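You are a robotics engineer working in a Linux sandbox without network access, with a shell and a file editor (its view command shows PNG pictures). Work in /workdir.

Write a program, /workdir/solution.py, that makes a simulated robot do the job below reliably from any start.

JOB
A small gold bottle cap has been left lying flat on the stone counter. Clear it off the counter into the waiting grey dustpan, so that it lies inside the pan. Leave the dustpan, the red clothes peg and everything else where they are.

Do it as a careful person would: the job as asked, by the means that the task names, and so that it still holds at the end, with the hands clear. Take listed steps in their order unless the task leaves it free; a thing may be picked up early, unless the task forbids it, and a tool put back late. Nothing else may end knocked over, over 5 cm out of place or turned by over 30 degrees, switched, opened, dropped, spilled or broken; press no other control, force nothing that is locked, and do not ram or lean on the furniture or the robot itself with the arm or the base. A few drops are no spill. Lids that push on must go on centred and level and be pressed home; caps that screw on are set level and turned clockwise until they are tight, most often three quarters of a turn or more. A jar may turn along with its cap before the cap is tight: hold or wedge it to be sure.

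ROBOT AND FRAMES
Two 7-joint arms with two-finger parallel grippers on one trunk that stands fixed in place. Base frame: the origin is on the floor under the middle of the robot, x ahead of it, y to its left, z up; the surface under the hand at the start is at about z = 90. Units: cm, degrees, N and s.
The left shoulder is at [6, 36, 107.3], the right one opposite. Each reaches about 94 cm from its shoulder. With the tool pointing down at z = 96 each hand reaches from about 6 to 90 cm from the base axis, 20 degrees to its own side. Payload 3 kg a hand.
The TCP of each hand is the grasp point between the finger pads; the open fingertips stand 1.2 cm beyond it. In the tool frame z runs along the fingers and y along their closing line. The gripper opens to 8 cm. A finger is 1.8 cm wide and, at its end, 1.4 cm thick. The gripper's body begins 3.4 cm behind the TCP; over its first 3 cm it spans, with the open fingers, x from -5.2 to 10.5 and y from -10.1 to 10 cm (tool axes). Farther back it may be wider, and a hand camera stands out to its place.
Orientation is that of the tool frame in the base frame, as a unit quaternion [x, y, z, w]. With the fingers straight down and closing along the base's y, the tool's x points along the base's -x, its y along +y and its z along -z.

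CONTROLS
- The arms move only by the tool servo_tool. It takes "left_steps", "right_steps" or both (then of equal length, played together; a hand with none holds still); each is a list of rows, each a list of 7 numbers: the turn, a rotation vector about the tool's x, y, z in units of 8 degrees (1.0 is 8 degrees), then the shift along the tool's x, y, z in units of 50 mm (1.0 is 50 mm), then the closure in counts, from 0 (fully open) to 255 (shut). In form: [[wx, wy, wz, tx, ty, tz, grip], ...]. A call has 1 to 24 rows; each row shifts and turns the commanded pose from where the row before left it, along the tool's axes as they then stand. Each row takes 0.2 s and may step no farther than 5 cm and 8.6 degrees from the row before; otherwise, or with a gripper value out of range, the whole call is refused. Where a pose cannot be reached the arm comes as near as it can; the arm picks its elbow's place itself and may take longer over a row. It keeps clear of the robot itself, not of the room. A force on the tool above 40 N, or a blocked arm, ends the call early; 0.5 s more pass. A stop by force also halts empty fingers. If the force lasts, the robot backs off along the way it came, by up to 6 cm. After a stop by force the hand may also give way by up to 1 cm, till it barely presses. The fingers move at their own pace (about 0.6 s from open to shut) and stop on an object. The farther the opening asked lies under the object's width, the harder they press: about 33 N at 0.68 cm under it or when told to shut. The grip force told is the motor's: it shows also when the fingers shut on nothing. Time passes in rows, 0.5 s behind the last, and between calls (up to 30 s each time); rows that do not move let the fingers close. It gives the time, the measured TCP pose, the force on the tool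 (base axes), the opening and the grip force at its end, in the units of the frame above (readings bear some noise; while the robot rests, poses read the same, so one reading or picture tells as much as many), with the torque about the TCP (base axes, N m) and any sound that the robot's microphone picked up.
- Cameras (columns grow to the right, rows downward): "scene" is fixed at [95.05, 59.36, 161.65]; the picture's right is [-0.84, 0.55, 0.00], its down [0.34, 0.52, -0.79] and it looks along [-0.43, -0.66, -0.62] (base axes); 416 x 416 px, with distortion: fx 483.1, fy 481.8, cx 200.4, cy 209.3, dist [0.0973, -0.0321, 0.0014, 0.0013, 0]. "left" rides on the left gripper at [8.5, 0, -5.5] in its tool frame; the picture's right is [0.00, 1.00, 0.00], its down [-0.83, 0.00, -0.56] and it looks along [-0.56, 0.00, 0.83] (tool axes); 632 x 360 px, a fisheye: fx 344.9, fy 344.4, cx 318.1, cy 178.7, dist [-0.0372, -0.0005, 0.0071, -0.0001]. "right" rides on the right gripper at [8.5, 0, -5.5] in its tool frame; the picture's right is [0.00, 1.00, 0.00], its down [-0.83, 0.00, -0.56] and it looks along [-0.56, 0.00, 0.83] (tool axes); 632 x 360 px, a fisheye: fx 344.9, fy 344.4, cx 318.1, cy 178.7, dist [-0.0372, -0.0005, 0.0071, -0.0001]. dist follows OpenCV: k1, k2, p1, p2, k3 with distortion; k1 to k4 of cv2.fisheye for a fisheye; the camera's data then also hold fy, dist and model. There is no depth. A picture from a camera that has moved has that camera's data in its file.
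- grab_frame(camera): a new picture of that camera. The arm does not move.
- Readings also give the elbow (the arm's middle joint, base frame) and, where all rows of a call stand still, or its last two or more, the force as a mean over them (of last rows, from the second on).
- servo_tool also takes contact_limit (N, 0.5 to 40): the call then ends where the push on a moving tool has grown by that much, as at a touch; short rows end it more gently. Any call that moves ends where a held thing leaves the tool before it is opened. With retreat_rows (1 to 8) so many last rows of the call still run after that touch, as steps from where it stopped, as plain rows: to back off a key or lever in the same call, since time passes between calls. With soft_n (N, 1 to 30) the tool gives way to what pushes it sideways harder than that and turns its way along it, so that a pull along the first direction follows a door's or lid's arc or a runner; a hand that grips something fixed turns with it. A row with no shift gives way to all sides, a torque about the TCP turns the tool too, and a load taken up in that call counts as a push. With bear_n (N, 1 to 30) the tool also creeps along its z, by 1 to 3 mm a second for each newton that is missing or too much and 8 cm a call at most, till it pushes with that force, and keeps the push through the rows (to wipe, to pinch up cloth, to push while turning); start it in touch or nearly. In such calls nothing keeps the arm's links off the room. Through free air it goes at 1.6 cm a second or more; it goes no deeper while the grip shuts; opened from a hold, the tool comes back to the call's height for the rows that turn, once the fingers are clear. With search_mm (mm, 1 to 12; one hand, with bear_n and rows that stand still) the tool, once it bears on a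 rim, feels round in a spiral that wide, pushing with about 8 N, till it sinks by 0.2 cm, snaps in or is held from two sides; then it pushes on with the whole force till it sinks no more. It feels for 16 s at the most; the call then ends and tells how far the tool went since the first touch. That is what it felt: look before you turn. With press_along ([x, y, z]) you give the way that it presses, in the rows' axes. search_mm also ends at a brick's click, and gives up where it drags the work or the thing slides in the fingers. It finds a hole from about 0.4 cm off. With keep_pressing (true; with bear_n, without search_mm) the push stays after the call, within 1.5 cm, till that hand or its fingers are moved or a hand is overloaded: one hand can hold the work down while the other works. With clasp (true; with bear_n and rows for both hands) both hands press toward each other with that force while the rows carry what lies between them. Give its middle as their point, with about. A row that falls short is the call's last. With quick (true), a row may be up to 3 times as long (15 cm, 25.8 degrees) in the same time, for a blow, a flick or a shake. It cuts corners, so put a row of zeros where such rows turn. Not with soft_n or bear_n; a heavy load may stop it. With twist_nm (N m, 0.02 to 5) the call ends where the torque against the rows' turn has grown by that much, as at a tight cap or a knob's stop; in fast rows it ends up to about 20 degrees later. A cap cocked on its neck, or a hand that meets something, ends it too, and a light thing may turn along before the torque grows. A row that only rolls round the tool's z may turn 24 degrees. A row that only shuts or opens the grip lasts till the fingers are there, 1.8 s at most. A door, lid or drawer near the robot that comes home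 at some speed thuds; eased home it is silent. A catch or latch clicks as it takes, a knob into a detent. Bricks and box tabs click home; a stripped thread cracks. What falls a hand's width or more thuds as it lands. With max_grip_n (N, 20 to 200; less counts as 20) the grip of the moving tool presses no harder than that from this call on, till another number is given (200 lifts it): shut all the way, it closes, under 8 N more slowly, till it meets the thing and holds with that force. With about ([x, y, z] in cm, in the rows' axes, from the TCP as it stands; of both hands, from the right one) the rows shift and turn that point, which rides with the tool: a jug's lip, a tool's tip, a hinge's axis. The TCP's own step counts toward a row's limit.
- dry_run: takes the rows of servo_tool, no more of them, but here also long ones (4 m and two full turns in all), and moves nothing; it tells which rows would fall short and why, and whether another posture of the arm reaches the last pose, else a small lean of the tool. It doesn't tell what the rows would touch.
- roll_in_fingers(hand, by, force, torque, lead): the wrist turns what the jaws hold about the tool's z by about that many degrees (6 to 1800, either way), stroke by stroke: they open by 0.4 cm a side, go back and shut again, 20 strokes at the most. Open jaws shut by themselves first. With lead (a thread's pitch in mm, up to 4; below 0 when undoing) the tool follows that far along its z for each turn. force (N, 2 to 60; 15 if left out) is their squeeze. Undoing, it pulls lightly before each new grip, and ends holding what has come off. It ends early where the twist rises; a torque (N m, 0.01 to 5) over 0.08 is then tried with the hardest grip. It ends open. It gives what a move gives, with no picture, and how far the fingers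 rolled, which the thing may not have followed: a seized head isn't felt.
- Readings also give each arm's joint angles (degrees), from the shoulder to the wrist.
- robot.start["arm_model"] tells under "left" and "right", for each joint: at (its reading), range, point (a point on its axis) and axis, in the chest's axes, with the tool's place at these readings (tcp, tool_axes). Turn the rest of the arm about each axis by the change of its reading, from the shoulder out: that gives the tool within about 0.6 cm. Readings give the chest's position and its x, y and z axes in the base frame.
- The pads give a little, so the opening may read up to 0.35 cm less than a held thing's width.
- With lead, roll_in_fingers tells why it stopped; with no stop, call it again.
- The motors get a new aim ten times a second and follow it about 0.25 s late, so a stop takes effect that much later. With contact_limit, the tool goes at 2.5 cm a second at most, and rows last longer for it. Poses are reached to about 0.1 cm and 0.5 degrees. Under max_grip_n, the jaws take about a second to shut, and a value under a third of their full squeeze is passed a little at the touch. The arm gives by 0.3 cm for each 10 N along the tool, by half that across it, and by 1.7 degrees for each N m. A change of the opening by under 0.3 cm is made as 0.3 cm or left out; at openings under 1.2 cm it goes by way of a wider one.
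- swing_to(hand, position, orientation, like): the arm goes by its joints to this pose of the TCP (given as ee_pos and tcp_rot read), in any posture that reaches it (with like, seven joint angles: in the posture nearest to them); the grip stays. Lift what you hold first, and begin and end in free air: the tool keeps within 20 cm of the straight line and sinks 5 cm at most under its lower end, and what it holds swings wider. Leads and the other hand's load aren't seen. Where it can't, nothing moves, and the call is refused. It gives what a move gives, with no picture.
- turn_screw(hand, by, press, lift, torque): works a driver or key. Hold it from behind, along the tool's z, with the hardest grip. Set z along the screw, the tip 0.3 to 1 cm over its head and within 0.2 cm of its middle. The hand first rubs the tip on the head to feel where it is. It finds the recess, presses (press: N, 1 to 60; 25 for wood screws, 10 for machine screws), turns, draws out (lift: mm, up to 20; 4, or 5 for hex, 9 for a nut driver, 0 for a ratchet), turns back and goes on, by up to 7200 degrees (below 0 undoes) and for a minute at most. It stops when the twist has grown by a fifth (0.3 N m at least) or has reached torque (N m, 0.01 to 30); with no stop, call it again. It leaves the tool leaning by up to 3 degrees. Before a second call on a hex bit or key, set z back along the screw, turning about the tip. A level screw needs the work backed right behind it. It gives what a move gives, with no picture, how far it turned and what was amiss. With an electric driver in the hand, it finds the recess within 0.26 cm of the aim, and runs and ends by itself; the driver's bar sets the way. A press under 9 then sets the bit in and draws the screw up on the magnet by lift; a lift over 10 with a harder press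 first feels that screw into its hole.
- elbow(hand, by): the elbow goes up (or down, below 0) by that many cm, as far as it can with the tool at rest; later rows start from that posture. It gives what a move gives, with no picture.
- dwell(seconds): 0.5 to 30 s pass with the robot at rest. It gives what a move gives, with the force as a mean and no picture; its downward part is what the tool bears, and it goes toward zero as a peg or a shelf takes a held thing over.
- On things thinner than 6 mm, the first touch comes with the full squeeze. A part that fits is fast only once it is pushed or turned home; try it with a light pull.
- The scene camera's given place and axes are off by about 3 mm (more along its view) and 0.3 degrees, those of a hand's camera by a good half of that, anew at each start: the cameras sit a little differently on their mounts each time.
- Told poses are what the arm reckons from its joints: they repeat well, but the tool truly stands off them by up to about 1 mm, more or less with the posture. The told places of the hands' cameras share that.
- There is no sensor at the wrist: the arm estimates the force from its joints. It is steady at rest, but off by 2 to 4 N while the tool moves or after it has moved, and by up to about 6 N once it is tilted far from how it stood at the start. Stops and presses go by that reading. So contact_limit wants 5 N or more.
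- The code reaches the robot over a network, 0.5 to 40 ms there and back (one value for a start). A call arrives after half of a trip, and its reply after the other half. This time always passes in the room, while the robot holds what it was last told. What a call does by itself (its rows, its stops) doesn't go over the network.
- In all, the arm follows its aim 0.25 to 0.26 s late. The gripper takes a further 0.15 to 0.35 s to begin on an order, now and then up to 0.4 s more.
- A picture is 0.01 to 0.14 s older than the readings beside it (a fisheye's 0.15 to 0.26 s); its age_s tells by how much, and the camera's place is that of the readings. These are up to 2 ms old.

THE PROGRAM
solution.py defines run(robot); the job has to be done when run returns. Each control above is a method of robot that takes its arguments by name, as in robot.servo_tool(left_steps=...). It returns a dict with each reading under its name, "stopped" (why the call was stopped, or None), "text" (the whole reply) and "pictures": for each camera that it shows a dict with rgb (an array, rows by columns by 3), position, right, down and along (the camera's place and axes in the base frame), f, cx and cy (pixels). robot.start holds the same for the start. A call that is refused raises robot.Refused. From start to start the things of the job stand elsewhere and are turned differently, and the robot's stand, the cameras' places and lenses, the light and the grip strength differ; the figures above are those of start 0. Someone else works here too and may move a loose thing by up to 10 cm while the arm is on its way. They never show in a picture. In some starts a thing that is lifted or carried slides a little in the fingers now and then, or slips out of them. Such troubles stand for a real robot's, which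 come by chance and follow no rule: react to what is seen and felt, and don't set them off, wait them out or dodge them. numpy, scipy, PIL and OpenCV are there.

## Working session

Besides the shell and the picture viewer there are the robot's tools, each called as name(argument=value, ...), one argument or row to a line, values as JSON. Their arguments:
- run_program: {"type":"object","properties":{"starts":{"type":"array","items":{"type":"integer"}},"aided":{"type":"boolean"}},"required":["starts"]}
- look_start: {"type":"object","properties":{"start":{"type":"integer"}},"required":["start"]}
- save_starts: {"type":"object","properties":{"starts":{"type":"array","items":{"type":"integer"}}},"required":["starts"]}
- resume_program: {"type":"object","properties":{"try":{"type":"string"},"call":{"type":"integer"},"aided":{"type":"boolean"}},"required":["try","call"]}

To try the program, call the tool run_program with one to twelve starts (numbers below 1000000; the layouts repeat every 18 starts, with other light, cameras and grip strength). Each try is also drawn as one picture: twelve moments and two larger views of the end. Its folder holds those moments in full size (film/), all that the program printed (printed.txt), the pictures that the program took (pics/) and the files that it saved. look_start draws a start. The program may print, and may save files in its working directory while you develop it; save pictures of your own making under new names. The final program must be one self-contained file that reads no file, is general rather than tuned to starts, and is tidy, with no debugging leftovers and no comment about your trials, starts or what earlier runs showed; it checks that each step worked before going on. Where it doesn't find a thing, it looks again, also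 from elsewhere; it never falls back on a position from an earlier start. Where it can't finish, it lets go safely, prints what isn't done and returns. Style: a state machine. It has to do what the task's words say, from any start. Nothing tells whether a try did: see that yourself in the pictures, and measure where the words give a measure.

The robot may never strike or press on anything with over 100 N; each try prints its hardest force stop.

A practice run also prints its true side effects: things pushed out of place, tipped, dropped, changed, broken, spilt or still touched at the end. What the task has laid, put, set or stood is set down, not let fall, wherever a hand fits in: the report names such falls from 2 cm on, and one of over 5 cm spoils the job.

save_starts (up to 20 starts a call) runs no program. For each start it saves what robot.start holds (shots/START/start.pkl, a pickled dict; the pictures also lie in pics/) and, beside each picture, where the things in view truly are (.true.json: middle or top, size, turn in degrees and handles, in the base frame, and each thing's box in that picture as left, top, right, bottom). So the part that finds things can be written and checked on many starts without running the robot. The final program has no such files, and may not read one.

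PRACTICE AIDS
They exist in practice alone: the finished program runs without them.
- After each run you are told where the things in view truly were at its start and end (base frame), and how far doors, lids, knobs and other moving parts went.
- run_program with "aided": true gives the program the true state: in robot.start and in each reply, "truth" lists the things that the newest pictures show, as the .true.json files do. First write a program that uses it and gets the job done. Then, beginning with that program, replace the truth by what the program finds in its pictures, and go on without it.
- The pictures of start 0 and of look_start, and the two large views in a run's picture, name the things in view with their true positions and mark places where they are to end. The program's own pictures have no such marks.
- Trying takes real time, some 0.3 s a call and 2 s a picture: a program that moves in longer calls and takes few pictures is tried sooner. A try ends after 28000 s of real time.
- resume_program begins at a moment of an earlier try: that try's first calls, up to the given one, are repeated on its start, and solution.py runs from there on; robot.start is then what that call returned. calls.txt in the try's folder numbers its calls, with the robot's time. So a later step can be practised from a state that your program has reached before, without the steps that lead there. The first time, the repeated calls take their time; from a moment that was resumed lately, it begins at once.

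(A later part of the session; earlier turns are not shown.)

run_program(
  starts=[0,2,3,4,5,6],
)

```text
start 0: the program ran to its end; ended at 205 s after 162 calls; force stops 0; side effects: none; picture: runs/006_start0/film.png
truly, at the start (base frame, cm): crown cap middle [39.0, -11.7, 90.3], turned 90.0 degrees; dustpan middle [70.5, 13.8, 93.2], turned 7.0 degrees; peg jaw middle [39.5, 17.2, 90.5], turned to -0.0 degrees (shut 0.0, open 18.0); clothes peg middle [40.6, 17.0, 90.5], turned -90.0 degrees
truly, at the end (base frame, cm): crown cap middle [39.1, -13.8, 90.3], turned 85.0 degrees; dustpan middle [70.5, 13.8, 93.2], turned 7.0 degrees; peg jaw middle [39.5, 17.2, 90.5], turned to -0.0 degrees (shut 0.0, open 18.0); clothes peg middle [40.6, 17.0, 90.5], turned -90.0 degrees
truly, parts that move: peg jaw turns from 0 (shut) to 18 (open) degrees: -0 at the start, -0 to -0 on the way, -0 at the end
ommanded pose is now the measured one [ 39.04 -13.24  93.41] 1.0
grasp was cut short: stopped in row 3 (left hand): the held thing left the tool; the commanded pose is now the measured one
[147.7] recover -> search left at=[  39.04  -13.23   93.39 -175.3    -0.11] o=4.86 cap=[ 38.99 -13.27] pan=[70.33 14.32  5.23]
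[150.0] search -> choose_hand left at=[  39.08  -13.26  113.02 -175.3    -0.11] o=4.86 cap=[ 38.97 -13.14] pan=[70.33 14.32  5.23]
[150.0] choose_hand -> aim left at=[  39.08  -13.26  113.02 -175.3    -0.11] o=4.86 cap=[ 38.97 -13.14] pan=[70.33 14.32  5.23]
[154.7] aim -> grasp left at=[ 38.98 -13.09 104.01 -56.31  -0.11] o=4.86 cap=[ 38.96 -13.47] pan=[70.33 14.32  5.23]
    touch early 0.04
    stop: stopped in row 3 (left hand): the held thing left the tool; the commanded pose is now the measured one [ 38.96 -13.48  93.02] 1.11
grasp was cut short: stopped in row 3 (left hand): the held thing left the tool; the commanded pose is now the measured one
[171.3] recover -> search left at=[  38.99  -13.5    93.03 -174.84   -0.23] o=4.81 cap=[ 38.96 -13.47] pan=[70.33 14.32  5.23]
[173.6] search -> choose_hand left at=[  38.92  -13.45  112.93 -174.84   -0.11] o=4.81 cap=[ 39.04 -13.44] pan=[70.33 14.32  5.23]
[173.6] choose_hand -> aim left at=[  38.92  -13.45  112.93 -174.84   -0.11] o=4.81 cap=[ 39.04 -13.44] pan=[70.33 14.32  5.23]
[178.3] aim -> grasp left at=[ 39.13 -13.5  104.02 -56.05  -0.  ] o=4.81 cap=[ 39.05 -13.78] pan=[70.33 14.32  5.23]
    touch early 0.02
    stop: stopped in row 3 (left hand): the held thing left the tool; the commanded pose is now the measured one [ 39.04 -13.74  93.  ] 1.22
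grasp was cut short: stopped in row 3 (left hand): the held thing left the tool; the commanded pose is now the measured one
[195.4] recover -> search left at=[  39.03  -13.73   93.   -175.64    0.34] o=4.83 cap=[ 39.05 -13.78] pan=[70.33 14.32  5.23]
[197.7] search -> choose_hand left at=[  39.06  -13.73  113.01 -175.64    0.34] o=4.83 cap=[ 39.07 -13.73] pan=[70.33 14.32  5.23]
[197.7] choose_hand -> aim left at=[  39.06  -13.73  113.01 -175.64    0.34] o=4.83 cap=[ 39.07 -13.73] pan=[70.33 14.32  5.23]
[202.4] aim -> grasp left at=[ 39.11 -13.8  103.98 -56.46  -0.15] o=4.83 cap=[ 39.07 -14.08] pan=[70.33 14.32  5.23]
[202.4] grasp -> None left at=[ 39.11 -13.8  103.98 -56.46  -0.15] o=4.83 cap=[ 39.07 -14.08] pan=[70.33 14.32  5.23]
Not done: the cap was not seen to lie in the dustpan, because the fingers could not take it or keep hold of it.

start 2: the program ran to its end; ended at 43 s after 31 calls; force stops 0; side effects: none; picture: runs/006_start2/film.png
truly, at the start (base frame, cm): crown cap middle [48.7, 11.2, 90.3], turned -172.0 degrees; dustpan middle [83.0, -7.8, 93.2], turned 94.0 degrees; clothes peg middle [45.9, 23.0, 90.5], turned -90.0 degrees; peg jaw middle [44.8, 23.2, 90.5], turned to -0.0 degrees (shut 0.0, open 18.0); wiping cloth middle [66.4, 50.0, 90.1], its own corners [[61.6, 60.1, 90.1], [61.4, 40.2, 90.1], [61.9, 40.0, 90.3], [61.7, 59.9, 90.4]], 53% lying open; milk jug middle [75.7, 49.0, 96.0], turned 0.0 degrees
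truly, at the end (base frame, cm): crown cap middle [69.1, 8.5, 90.5], turned 34.0 degrees; dustpan middle [83.0, -7.8, 93.2], turned 94.0 degrees; clothes peg middle [45.9, 23.0, 90.5], turned -90.0 degrees; peg jaw middle [44.8, 23.2, 90.5], turned to -0.0 degrees (shut 0.0, open 18.0)
truly, parts that move: peg jaw turns from 0 (shut) to 18 (open) degrees: -0 at the start, -0 to -0 on the way, -0 at the end
[3.9] begin -> choose_hand right at=[ 50.4  -13.06 112.97  -0.11  -0.11] o=8.0 cap=[48.48 10.73] pan=[82.99 -8.26 93.92]
[1.9] choose_hand -> aim left at=[ 49.48  30.7  112.99   0.23  -0.11] o=8.0 cap=[48.48 10.73] pan=[82.99 -8.26 93.92]
[9.5] aim -> grasp left at=[ 48.48  10.69 103.92 -30.6   -0.09] o=8.0 cap=[48.63 10.98] pan=[82.88 -8.26 93.75]
    touch early 0.03
[27.7] grasp -> carry left at=[  48.58   10.97   99.61 -197.38    0.23] o=3.07 cap=[48.63 10.98] pan=[82.88 -8.26 93.75]
[30.9] carry -> find_pan_again left at=[  76.1     3.62   99.75 -170.36   -0.36] o=3.07 cap=[48.63 10.98] pan=[82.88 -8.26 93.75]
[36.2] find_pan_again -> carry left at=[ 69.83   2.66 112.91 -27.41  -0.08] o=2.98 cap=[48.63 10.98] pan=[82.85 -7.96 93.92]
    stop: stopped in row 4 (left hand): the held thing left the tool; the commanded pose is now the measured one [ 70.73   2.82 111.12] 0.0
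carry was cut short: stopped in row 4 (left hand): the held thing left the tool; the commanded pose is now the measured one
[41.3] recover -> search left at=[ 70.73   2.83 111.11 -46.92   0.26] o=4.79 cap=[48.63 10.98] pan=[82.85 -7.96 93.92]
[42.5] search -> choose_hand left at=[ 70.71   2.79 112.92 -46.92   0.26] o=4.79 cap=[68.93  8.1 ] pan=[82.88 -7.96 93.75]
[42.5] choose_hand -> None left at=[ 70.71   2.79 112.92 -46.92   0.26] o=4.79 cap=[68.93  8.1 ] pan=[82.88 -7.96 93.75]
Not done: the cap was not seen to lie in the dustpan, because neither hand can both take the cap and reach into the dustpan.

start 3: the program ran to its end; ended at 60 s after 43 calls; force stops 0; side effects: none; picture: runs/006_start3/film.png
truly, at the start (base frame, cm): crown cap middle [38.7, -5.2, 90.3], turned 167.0 degrees; dustpan middle [68.6, 7.8, 93.2], turned 11.0 degrees; peg jaw middle [34.5, 12.0, 90.5], turned to -0.0 degrees (shut 0.0, open 18.0); clothes peg middle [35.6, 11.8, 90.5], turned -90.0 degrees
truly, at the end (base frame, cm): crown cap middle [72.4, 8.5, 90.7], turned 170.0 degrees; dustpan middle [68.6, 7.8, 93.2], turned 11.0 degrees; clothes peg middle [35.6, 11.8, 90.5], turned -90.0 degrees; peg jaw middle [34.5, 12.0, 90.5], turned to -0.0 degrees (shut 0.0, open 18.0); milk jug middle [60.7, 49.0, 96.0], turned 0.0 degrees; spatula middle [101.9, 7.8, 91.8], turned -14.0 degrees; cutlery tub middle [99.8, -11.0, 99.8], turned -94.0 degrees
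truly, parts that move: peg jaw turns from 0 (shut) to 18 (open) degrees: -0 at the start, -0 to -0 on the way, -0 at the end
[4.4] begin -> choose_hand right at=[ 51.52 -17.4  113.03  -0.11   0.  ] o=7.99 cap=[39.56 -4.79] pan=[69.07  8.42 10.03]
[2.9] choose_hand -> aim left at=[ 29.87  15.34 113.05  -0.     0.11] o=7.99 cap=[39.56 -4.79] pan=[69.07  8.42 10.03]
[10.0] aim -> grasp left at=[ 39.6   -4.83 103.9  -50.67  -0.26] o=7.99 cap=[38.79 -5.33] pan=[69.07  8.4  10.12]
[16.3] grasp -> aim left at=[  38.77   -5.29   94.12 -170.71   -0.  ] o=4.79 cap=[38.79 -5.33] pan=[69.07  8.4  10.12]
[21.8] aim -> choose_hand left at=[ 38.77  -5.3  103.96 -51.59   0.26] o=4.79 cap=[ 36.86 -13.21] pan=[69.07  8.41 10.05]
[21.8] choose_hand -> aim left at=[ 38.77  -5.3  103.96 -51.59   0.26] o=4.79 cap=[ 36.86 -13.21] pan=[69.07  8.41 10.05]
[24.2] aim -> grasp left at=[ 36.9  -13.26 103.95 -57.9   -0.37] o=4.79 cap=[ 36.76 -13.35] pan=[69.08  8.39 10.15]
    touch early 0.09
[39.7] grasp -> carry left at=[  36.71  -13.33   99.59 -171.17   -0.25] o=3.1 cap=[ 36.76 -13.35] pan=[69.08  8.39 10.15]
[44.1] carry -> carry left at=[  77.15    9.9    99.38 -170.6    -0.  ] o=3.1 cap=[ 36.76 -13.35] pan=[68.32  7.53 11.22]
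[45.6] carry -> place left at=[  75.48    8.91   99.64 -168.29    0.26] o=3.1 cap=[ 36.76 -13.35] pan=[68.16  7.36 11.4 ]
    touch early 0.04
[55.3] place -> check left at=[  72.48    8.4    99.62 -168.29   -0.01] o=4.79 cap=[ 36.76 -13.35] pan=[68.16  7.36 11.4 ]
[60.2] check -> None left at=[ 64.97  11.3  112.99 -22.84  -0.14] o=4.79 cap=[72.73  8.37] pan=[68.59  7.39 11.58]
Done: the cap lies in the dustpan.

start 4: the program ran to its end; ended at 41 s after 30 calls; force stops 0; side effects: none; picture: runs/006_start4/film.png
truly, at the start (base frame, cm): crown cap middle [39.7, 15.2, 90.3], turned -154.0 degrees; dustpan middle [65.9, -15.4, 93.2], turned -178.0 degrees; peg jaw middle [44.5, 18.4, 90.5], turned to -0.0 degrees (shut 0.0, open 18.0); clothes peg middle [45.6, 18.2, 90.5], turned -90.0 degrees
truly, at the end (base frame, cm): crown cap middle [60.8, -15.4, 90.7], turned -154.0 degrees; dustpan middle [65.9, -15.4, 93.2], turned -178.0 degrees; peg jaw middle [44.5, 18.4, 90.5], turned to -0.0 degrees (shut 0.0, open 18.0); clothes peg middle [45.6, 18.2, 90.5], turned -90.0 degrees; wiping cloth middle [61.4, 55.0, 90.1], its own corners [[56.6, 65.1, 90.1], [56.4, 45.3, 90.1], [56.9, 45.0, 90.3], [56.7, 64.9, 90.4]], 53% lying open
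truly, parts that move: peg jaw turns from 0 (shut) to 18 (open) degrees: -0 at the start, -0 to -0 on the way, -0 at the end
[4.3] begin -> choose_hand right at=[ 59.1  -26.46 112.98   0.    -0.  ] o=8.0 cap=[39.24 14.8 ] pan=[  65.57  -15.96 -178.43]
[4.3] choose_hand -> aim right at=[ 59.1  -26.46 112.98   0.    -0.  ] o=8.0 cap=[39.24 14.8 ] pan=[  65.57  -15.96 -178.43]
[10.8] aim -> grasp right at=[ 39.19  14.72 103.96  56.82   0.1 ] o=8.0 cap=[39.44 15.09] pan=[  65.57  -15.92 -178.25]
    touch early 0.02
[24.2] grasp -> carry right at=[39.43 15.07 99.61  1.83 -0.12] o=3.1 cap=[39.44 15.09] pan=[  65.57  -15.92 -178.25]
[28.0] carry -> carry right at=[ 57.2  -16.22  99.36   0.69  -0.23] o=3.1 cap=[39.44 15.09] pan=[  65.69  -15.19 -177.65]
[29.6] carry -> place right at=[ 57.48 -15.52  99.63   1.49   0.35] o=3.1 cap=[39.44 15.09] pan=[  65.74  -14.85 -176.7 ]
    touch early -0.01
[39.4] place -> check right at=[ 60.37 -15.4   99.65   1.49  -0.46] o=4.79 cap=[39.44 15.09] pan=[  65.74  -14.85 -176.7 ]
[41.1] check -> None right at=[ 53.94 -17.88 112.98  20.87   0.34] o=4.79 cap=[ 60.7  -15.29] pan=[  65.56  -15.41 -178.03]
Done: the cap lies in the dustpan.

start 5: the program ran to its end; ended at 42 s after 27 calls; force stops 0; side effects: none; picture: runs/006_start5/film.png
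truly, at the start (base frame, cm): crown cap middle [33.3, -6.2, 90.3], turned 132.0 degrees; dustpan middle [74.1, -6.1, 93.2], turned 104.0 degrees; peg jaw middle [38.5, 18.2, 90.5], turned to -0.0 degrees (shut 0.0, open 18.0); clothes peg middle [39.6, 18.0, 90.5], turned -90.0 degrees
truly, at the end (base frame, cm): crown cap middle [72.9, -1.4, 90.7], turned 114.0 degrees; dustpan middle [74.1, -6.1, 93.2], turned 104.0 degrees; wiping cloth middle [51.4, 45.0, 90.1], its own corners [[46.6, 55.1, 90.1], [46.4, 35.3, 90.1], [46.9, 35.0, 90.3], [46.7, 54.9, 90.4]], 53% lying open; peg jaw middle [38.5, 18.2, 90.5], turned to -0.0 degrees (shut 0.0, open 18.0); clothes peg middle [39.6, 18.0, 90.5], turned -90.0 degrees; milk jug middle [60.7, 44.0, 96.0], turned 0.0 degrees; cutlery tub middle [99.8, -16.0, 99.8], turned -94.0 degrees; strawberry middle [57.5, 61.4, 91.7], turned -91.0 degrees; fruit dish middle [59.0, 61.0, 92.1], turned -90.0 degrees; strawberry middle [60.7, 61.0, 92.0], turned -90.0 degrees; spatula middle [101.9, 2.8, 91.8], turned -14.0 degrees
truly, parts that move: peg jaw turns from 0 (shut) to 18 (open) degrees: -0 at the start, -0 to -0 on the way, -0 at the end
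[3.5] begin -> choose_hand right at=[ 57.39 -37.43 113.04   0.    -0.  ] o=8.0 cap=[33.21 -6.44] pan=[ 74.3   -6.43 104.35]
[3.5] choose_hand -> aim right at=[ 57.39 -37.43 113.04   0.    -0.  ] o=8.0 cap=[33.21 -6.44] pan=[ 74.3   -6.43 104.35]
[10.2] aim -> grasp right at=[ 33.13  -6.48 103.96  47.54  -0.14] o=8.0 cap=[33.32 -6.3 ] pan=[ 74.23  -6.43 104.35]
    touch early 0.05
[25.0] grasp -> carry right at=[ 33.29  -6.29  99.46 -52.36  -0.05] o=2.98 cap=[33.32 -6.3 ] pan=[ 74.23  -6.43 104.35]
[28.9] carry -> place right at=[ 72.19   1.59  99.6  -72.91  -0.23] o=2.98 cap=[33.32 -6.3 ] pan=[ 73.93  -6.21 103.52]
    touch early 0.22
[38.5] place -> check right at=[ 72.83  -1.38  99.58 -72.91  -0.23] o=4.79 cap=[33.32 -6.3 ] pan=[ 73.93  -6.21 103.52]
[42.2] check -> None right at=[ 65.85  -5.66 113.05  26.82   0.2 ] o=4.79 cap=[73.2  -1.31] pan=[ 74.29  -6.28 104.62]
Done: the cap lies in the dustpan.

start 6: the program ran to its end; ended at 159 s after 157 calls; force stops 0; side effects: none; picture: runs/006_start6/film.png
truly, at the start (base frame, cm): crown cap middle [43.6, -13.0, 90.3], turned -160.0 degrees; dustpan middle [69.1, -10.5, 93.2], turned 138.0 degrees; peg jaw middle [39.5, -4.1, 90.5], turned to -0.0 degrees (shut 0.0, open 18.0); clothes peg middle [40.6, -4.3, 90.5], turned -90.0 degrees
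truly, at the end (base frame, cm): crown cap middle [35.8, -13.7, 90.3], turned -169.0 degrees; dustpan middle [69.1, -10.5, 93.2], turned 138.0 degrees; peg jaw middle [39.5, -4.1, 90.5], turned to -0.0 degrees (shut 0.0, open 18.0); clothes peg middle [40.6, -4.3, 90.5], turned -90.0 degrees; wiping cloth middle [56.4, 35.0, 90.1], its own corners [[51.6, 45.1, 90.1], [51.4, 25.3, 90.1], [51.9, 25.0, 90.3], [51.7, 44.9, 90.4]], 53% lying open; strawberry middle [62.5, 51.4, 91.7], turned -91.0 degrees; fruit dish middle [64.0, 51.0, 92.1], turned -90.0 degrees; strawberry middle [65.7, 51.0, 92.0], turned -90.0 degrees; milk jug middle [65.7, 34.0, 96.0], turned 0.0 degrees; pestle middle [62.0, 68.0, 97.0], turned -90.0 degrees
truly, parts that move: peg jaw turns from 0 (shut) to 18 (open) degrees: -0 at the start, -0 to -0 on the way, -0 at the end
s now the measured one [ 35.52 -13.46  93.32] 1.76
grasp was cut short: stopped in row 3 (right hand): the held thing left the tool; the commanded pose is now the measured one
[114.3] recover -> search right at=[ 35.54 -13.43  93.3   21.09  -0.2 ] o=4.83 cap=[ 35.55 -13.37] pan=[ 68.9  -10.51 138.  ]
[116.7] search -> choose_hand right at=[ 35.61 -13.5  113.01  21.09  -0.2 ] o=4.83 cap=[ 35.64 -13.59] pan=[ 68.09 -11.48 137.75]
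[116.7] choose_hand -> aim right at=[ 35.61 -13.5  113.01  21.09  -0.2 ] o=4.83 cap=[ 35.64 -13.59] pan=[ 68.09 -11.48 137.75]
[119.0] aim -> grasp right at=[ 35.62 -13.58 104.01  36.98  -0.25] o=4.83 cap=[ 35.63 -13.61] pan=[ 68.92 -10.52 137.93]
    touch early -0.01
    stop: stopped in row 3 (right hand): the held thing left the tool; the commanded pose is now the measured one [ 35.6  -13.7   93.35] 1.16
grasp was cut short: stopped in row 3 (right hand): the held thing left the tool; the commanded pose is now the measured one
[133.3] recover -> search right at=[ 35.63 -13.69  93.34  17.95   0.06] o=4.78 cap=[ 35.63 -13.61] pan=[ 68.92 -10.52 137.93]
[135.6] search -> choose_hand right at=[ 35.56 -13.71 113.03  17.83   0.  ] o=4.78 cap=[ 35.66 -13.79] pan=[ 68.07 -11.5  137.65]
[135.6] choose_hand -> aim right at=[ 35.56 -13.71 113.03  17.83   0.  ] o=4.78 cap=[ 35.66 -13.79] pan=[ 68.07 -11.5  137.65]
[137.9] aim -> grasp right at=[ 35.69 -13.75 103.94  36.98   0.14] o=4.78 cap=[ 35.7  -13.75] pan=[ 68.9  -10.54 137.83]
    touch early -0.02
    stop: stopped in row 3 (right hand): the held thing left the tool; the commanded pose is now the measured one [ 35.69 -13.85  93.3 ] 1.57
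grasp was cut short: stopped in row 3 (right hand): the held thing left the tool; the commanded pose is now the measured one
[152.0] recover -> search right at=[ 35.68 -13.84  93.34  21.2    0.04] o=4.75 cap=[ 35.7  -13.75] pan=[ 68.9  -10.54 137.83]
[154.3] search -> choose_hand right at=[ 35.65 -13.91 112.98  21.09   0.04] o=4.75 cap=[ 35.66 -13.89] pan=[ 67.93 -11.65 137.55]
[154.3] choose_hand -> aim right at=[ 35.65 -13.91 112.98  21.09   0.04] o=4.75 cap=[ 35.66 -13.89] pan=[ 67.93 -11.65 137.55]
[156.6] aim -> grasp right at=[ 35.71 -13.92 104.04  36.72   0.11] o=4.75 cap=[ 35.7  -13.89] pan=[ 68.92 -10.51 137.98]
[156.6] grasp -> None right at=[ 35.71 -13.92 104.04  36.72   0.11] o=4.75 cap=[ 35.7  -13.89] pan=[ 68.92 -10.51 137.98]
Not done: the cap was not seen to lie in the dustpan, because the fingers could not take it or keep hold of it.
```

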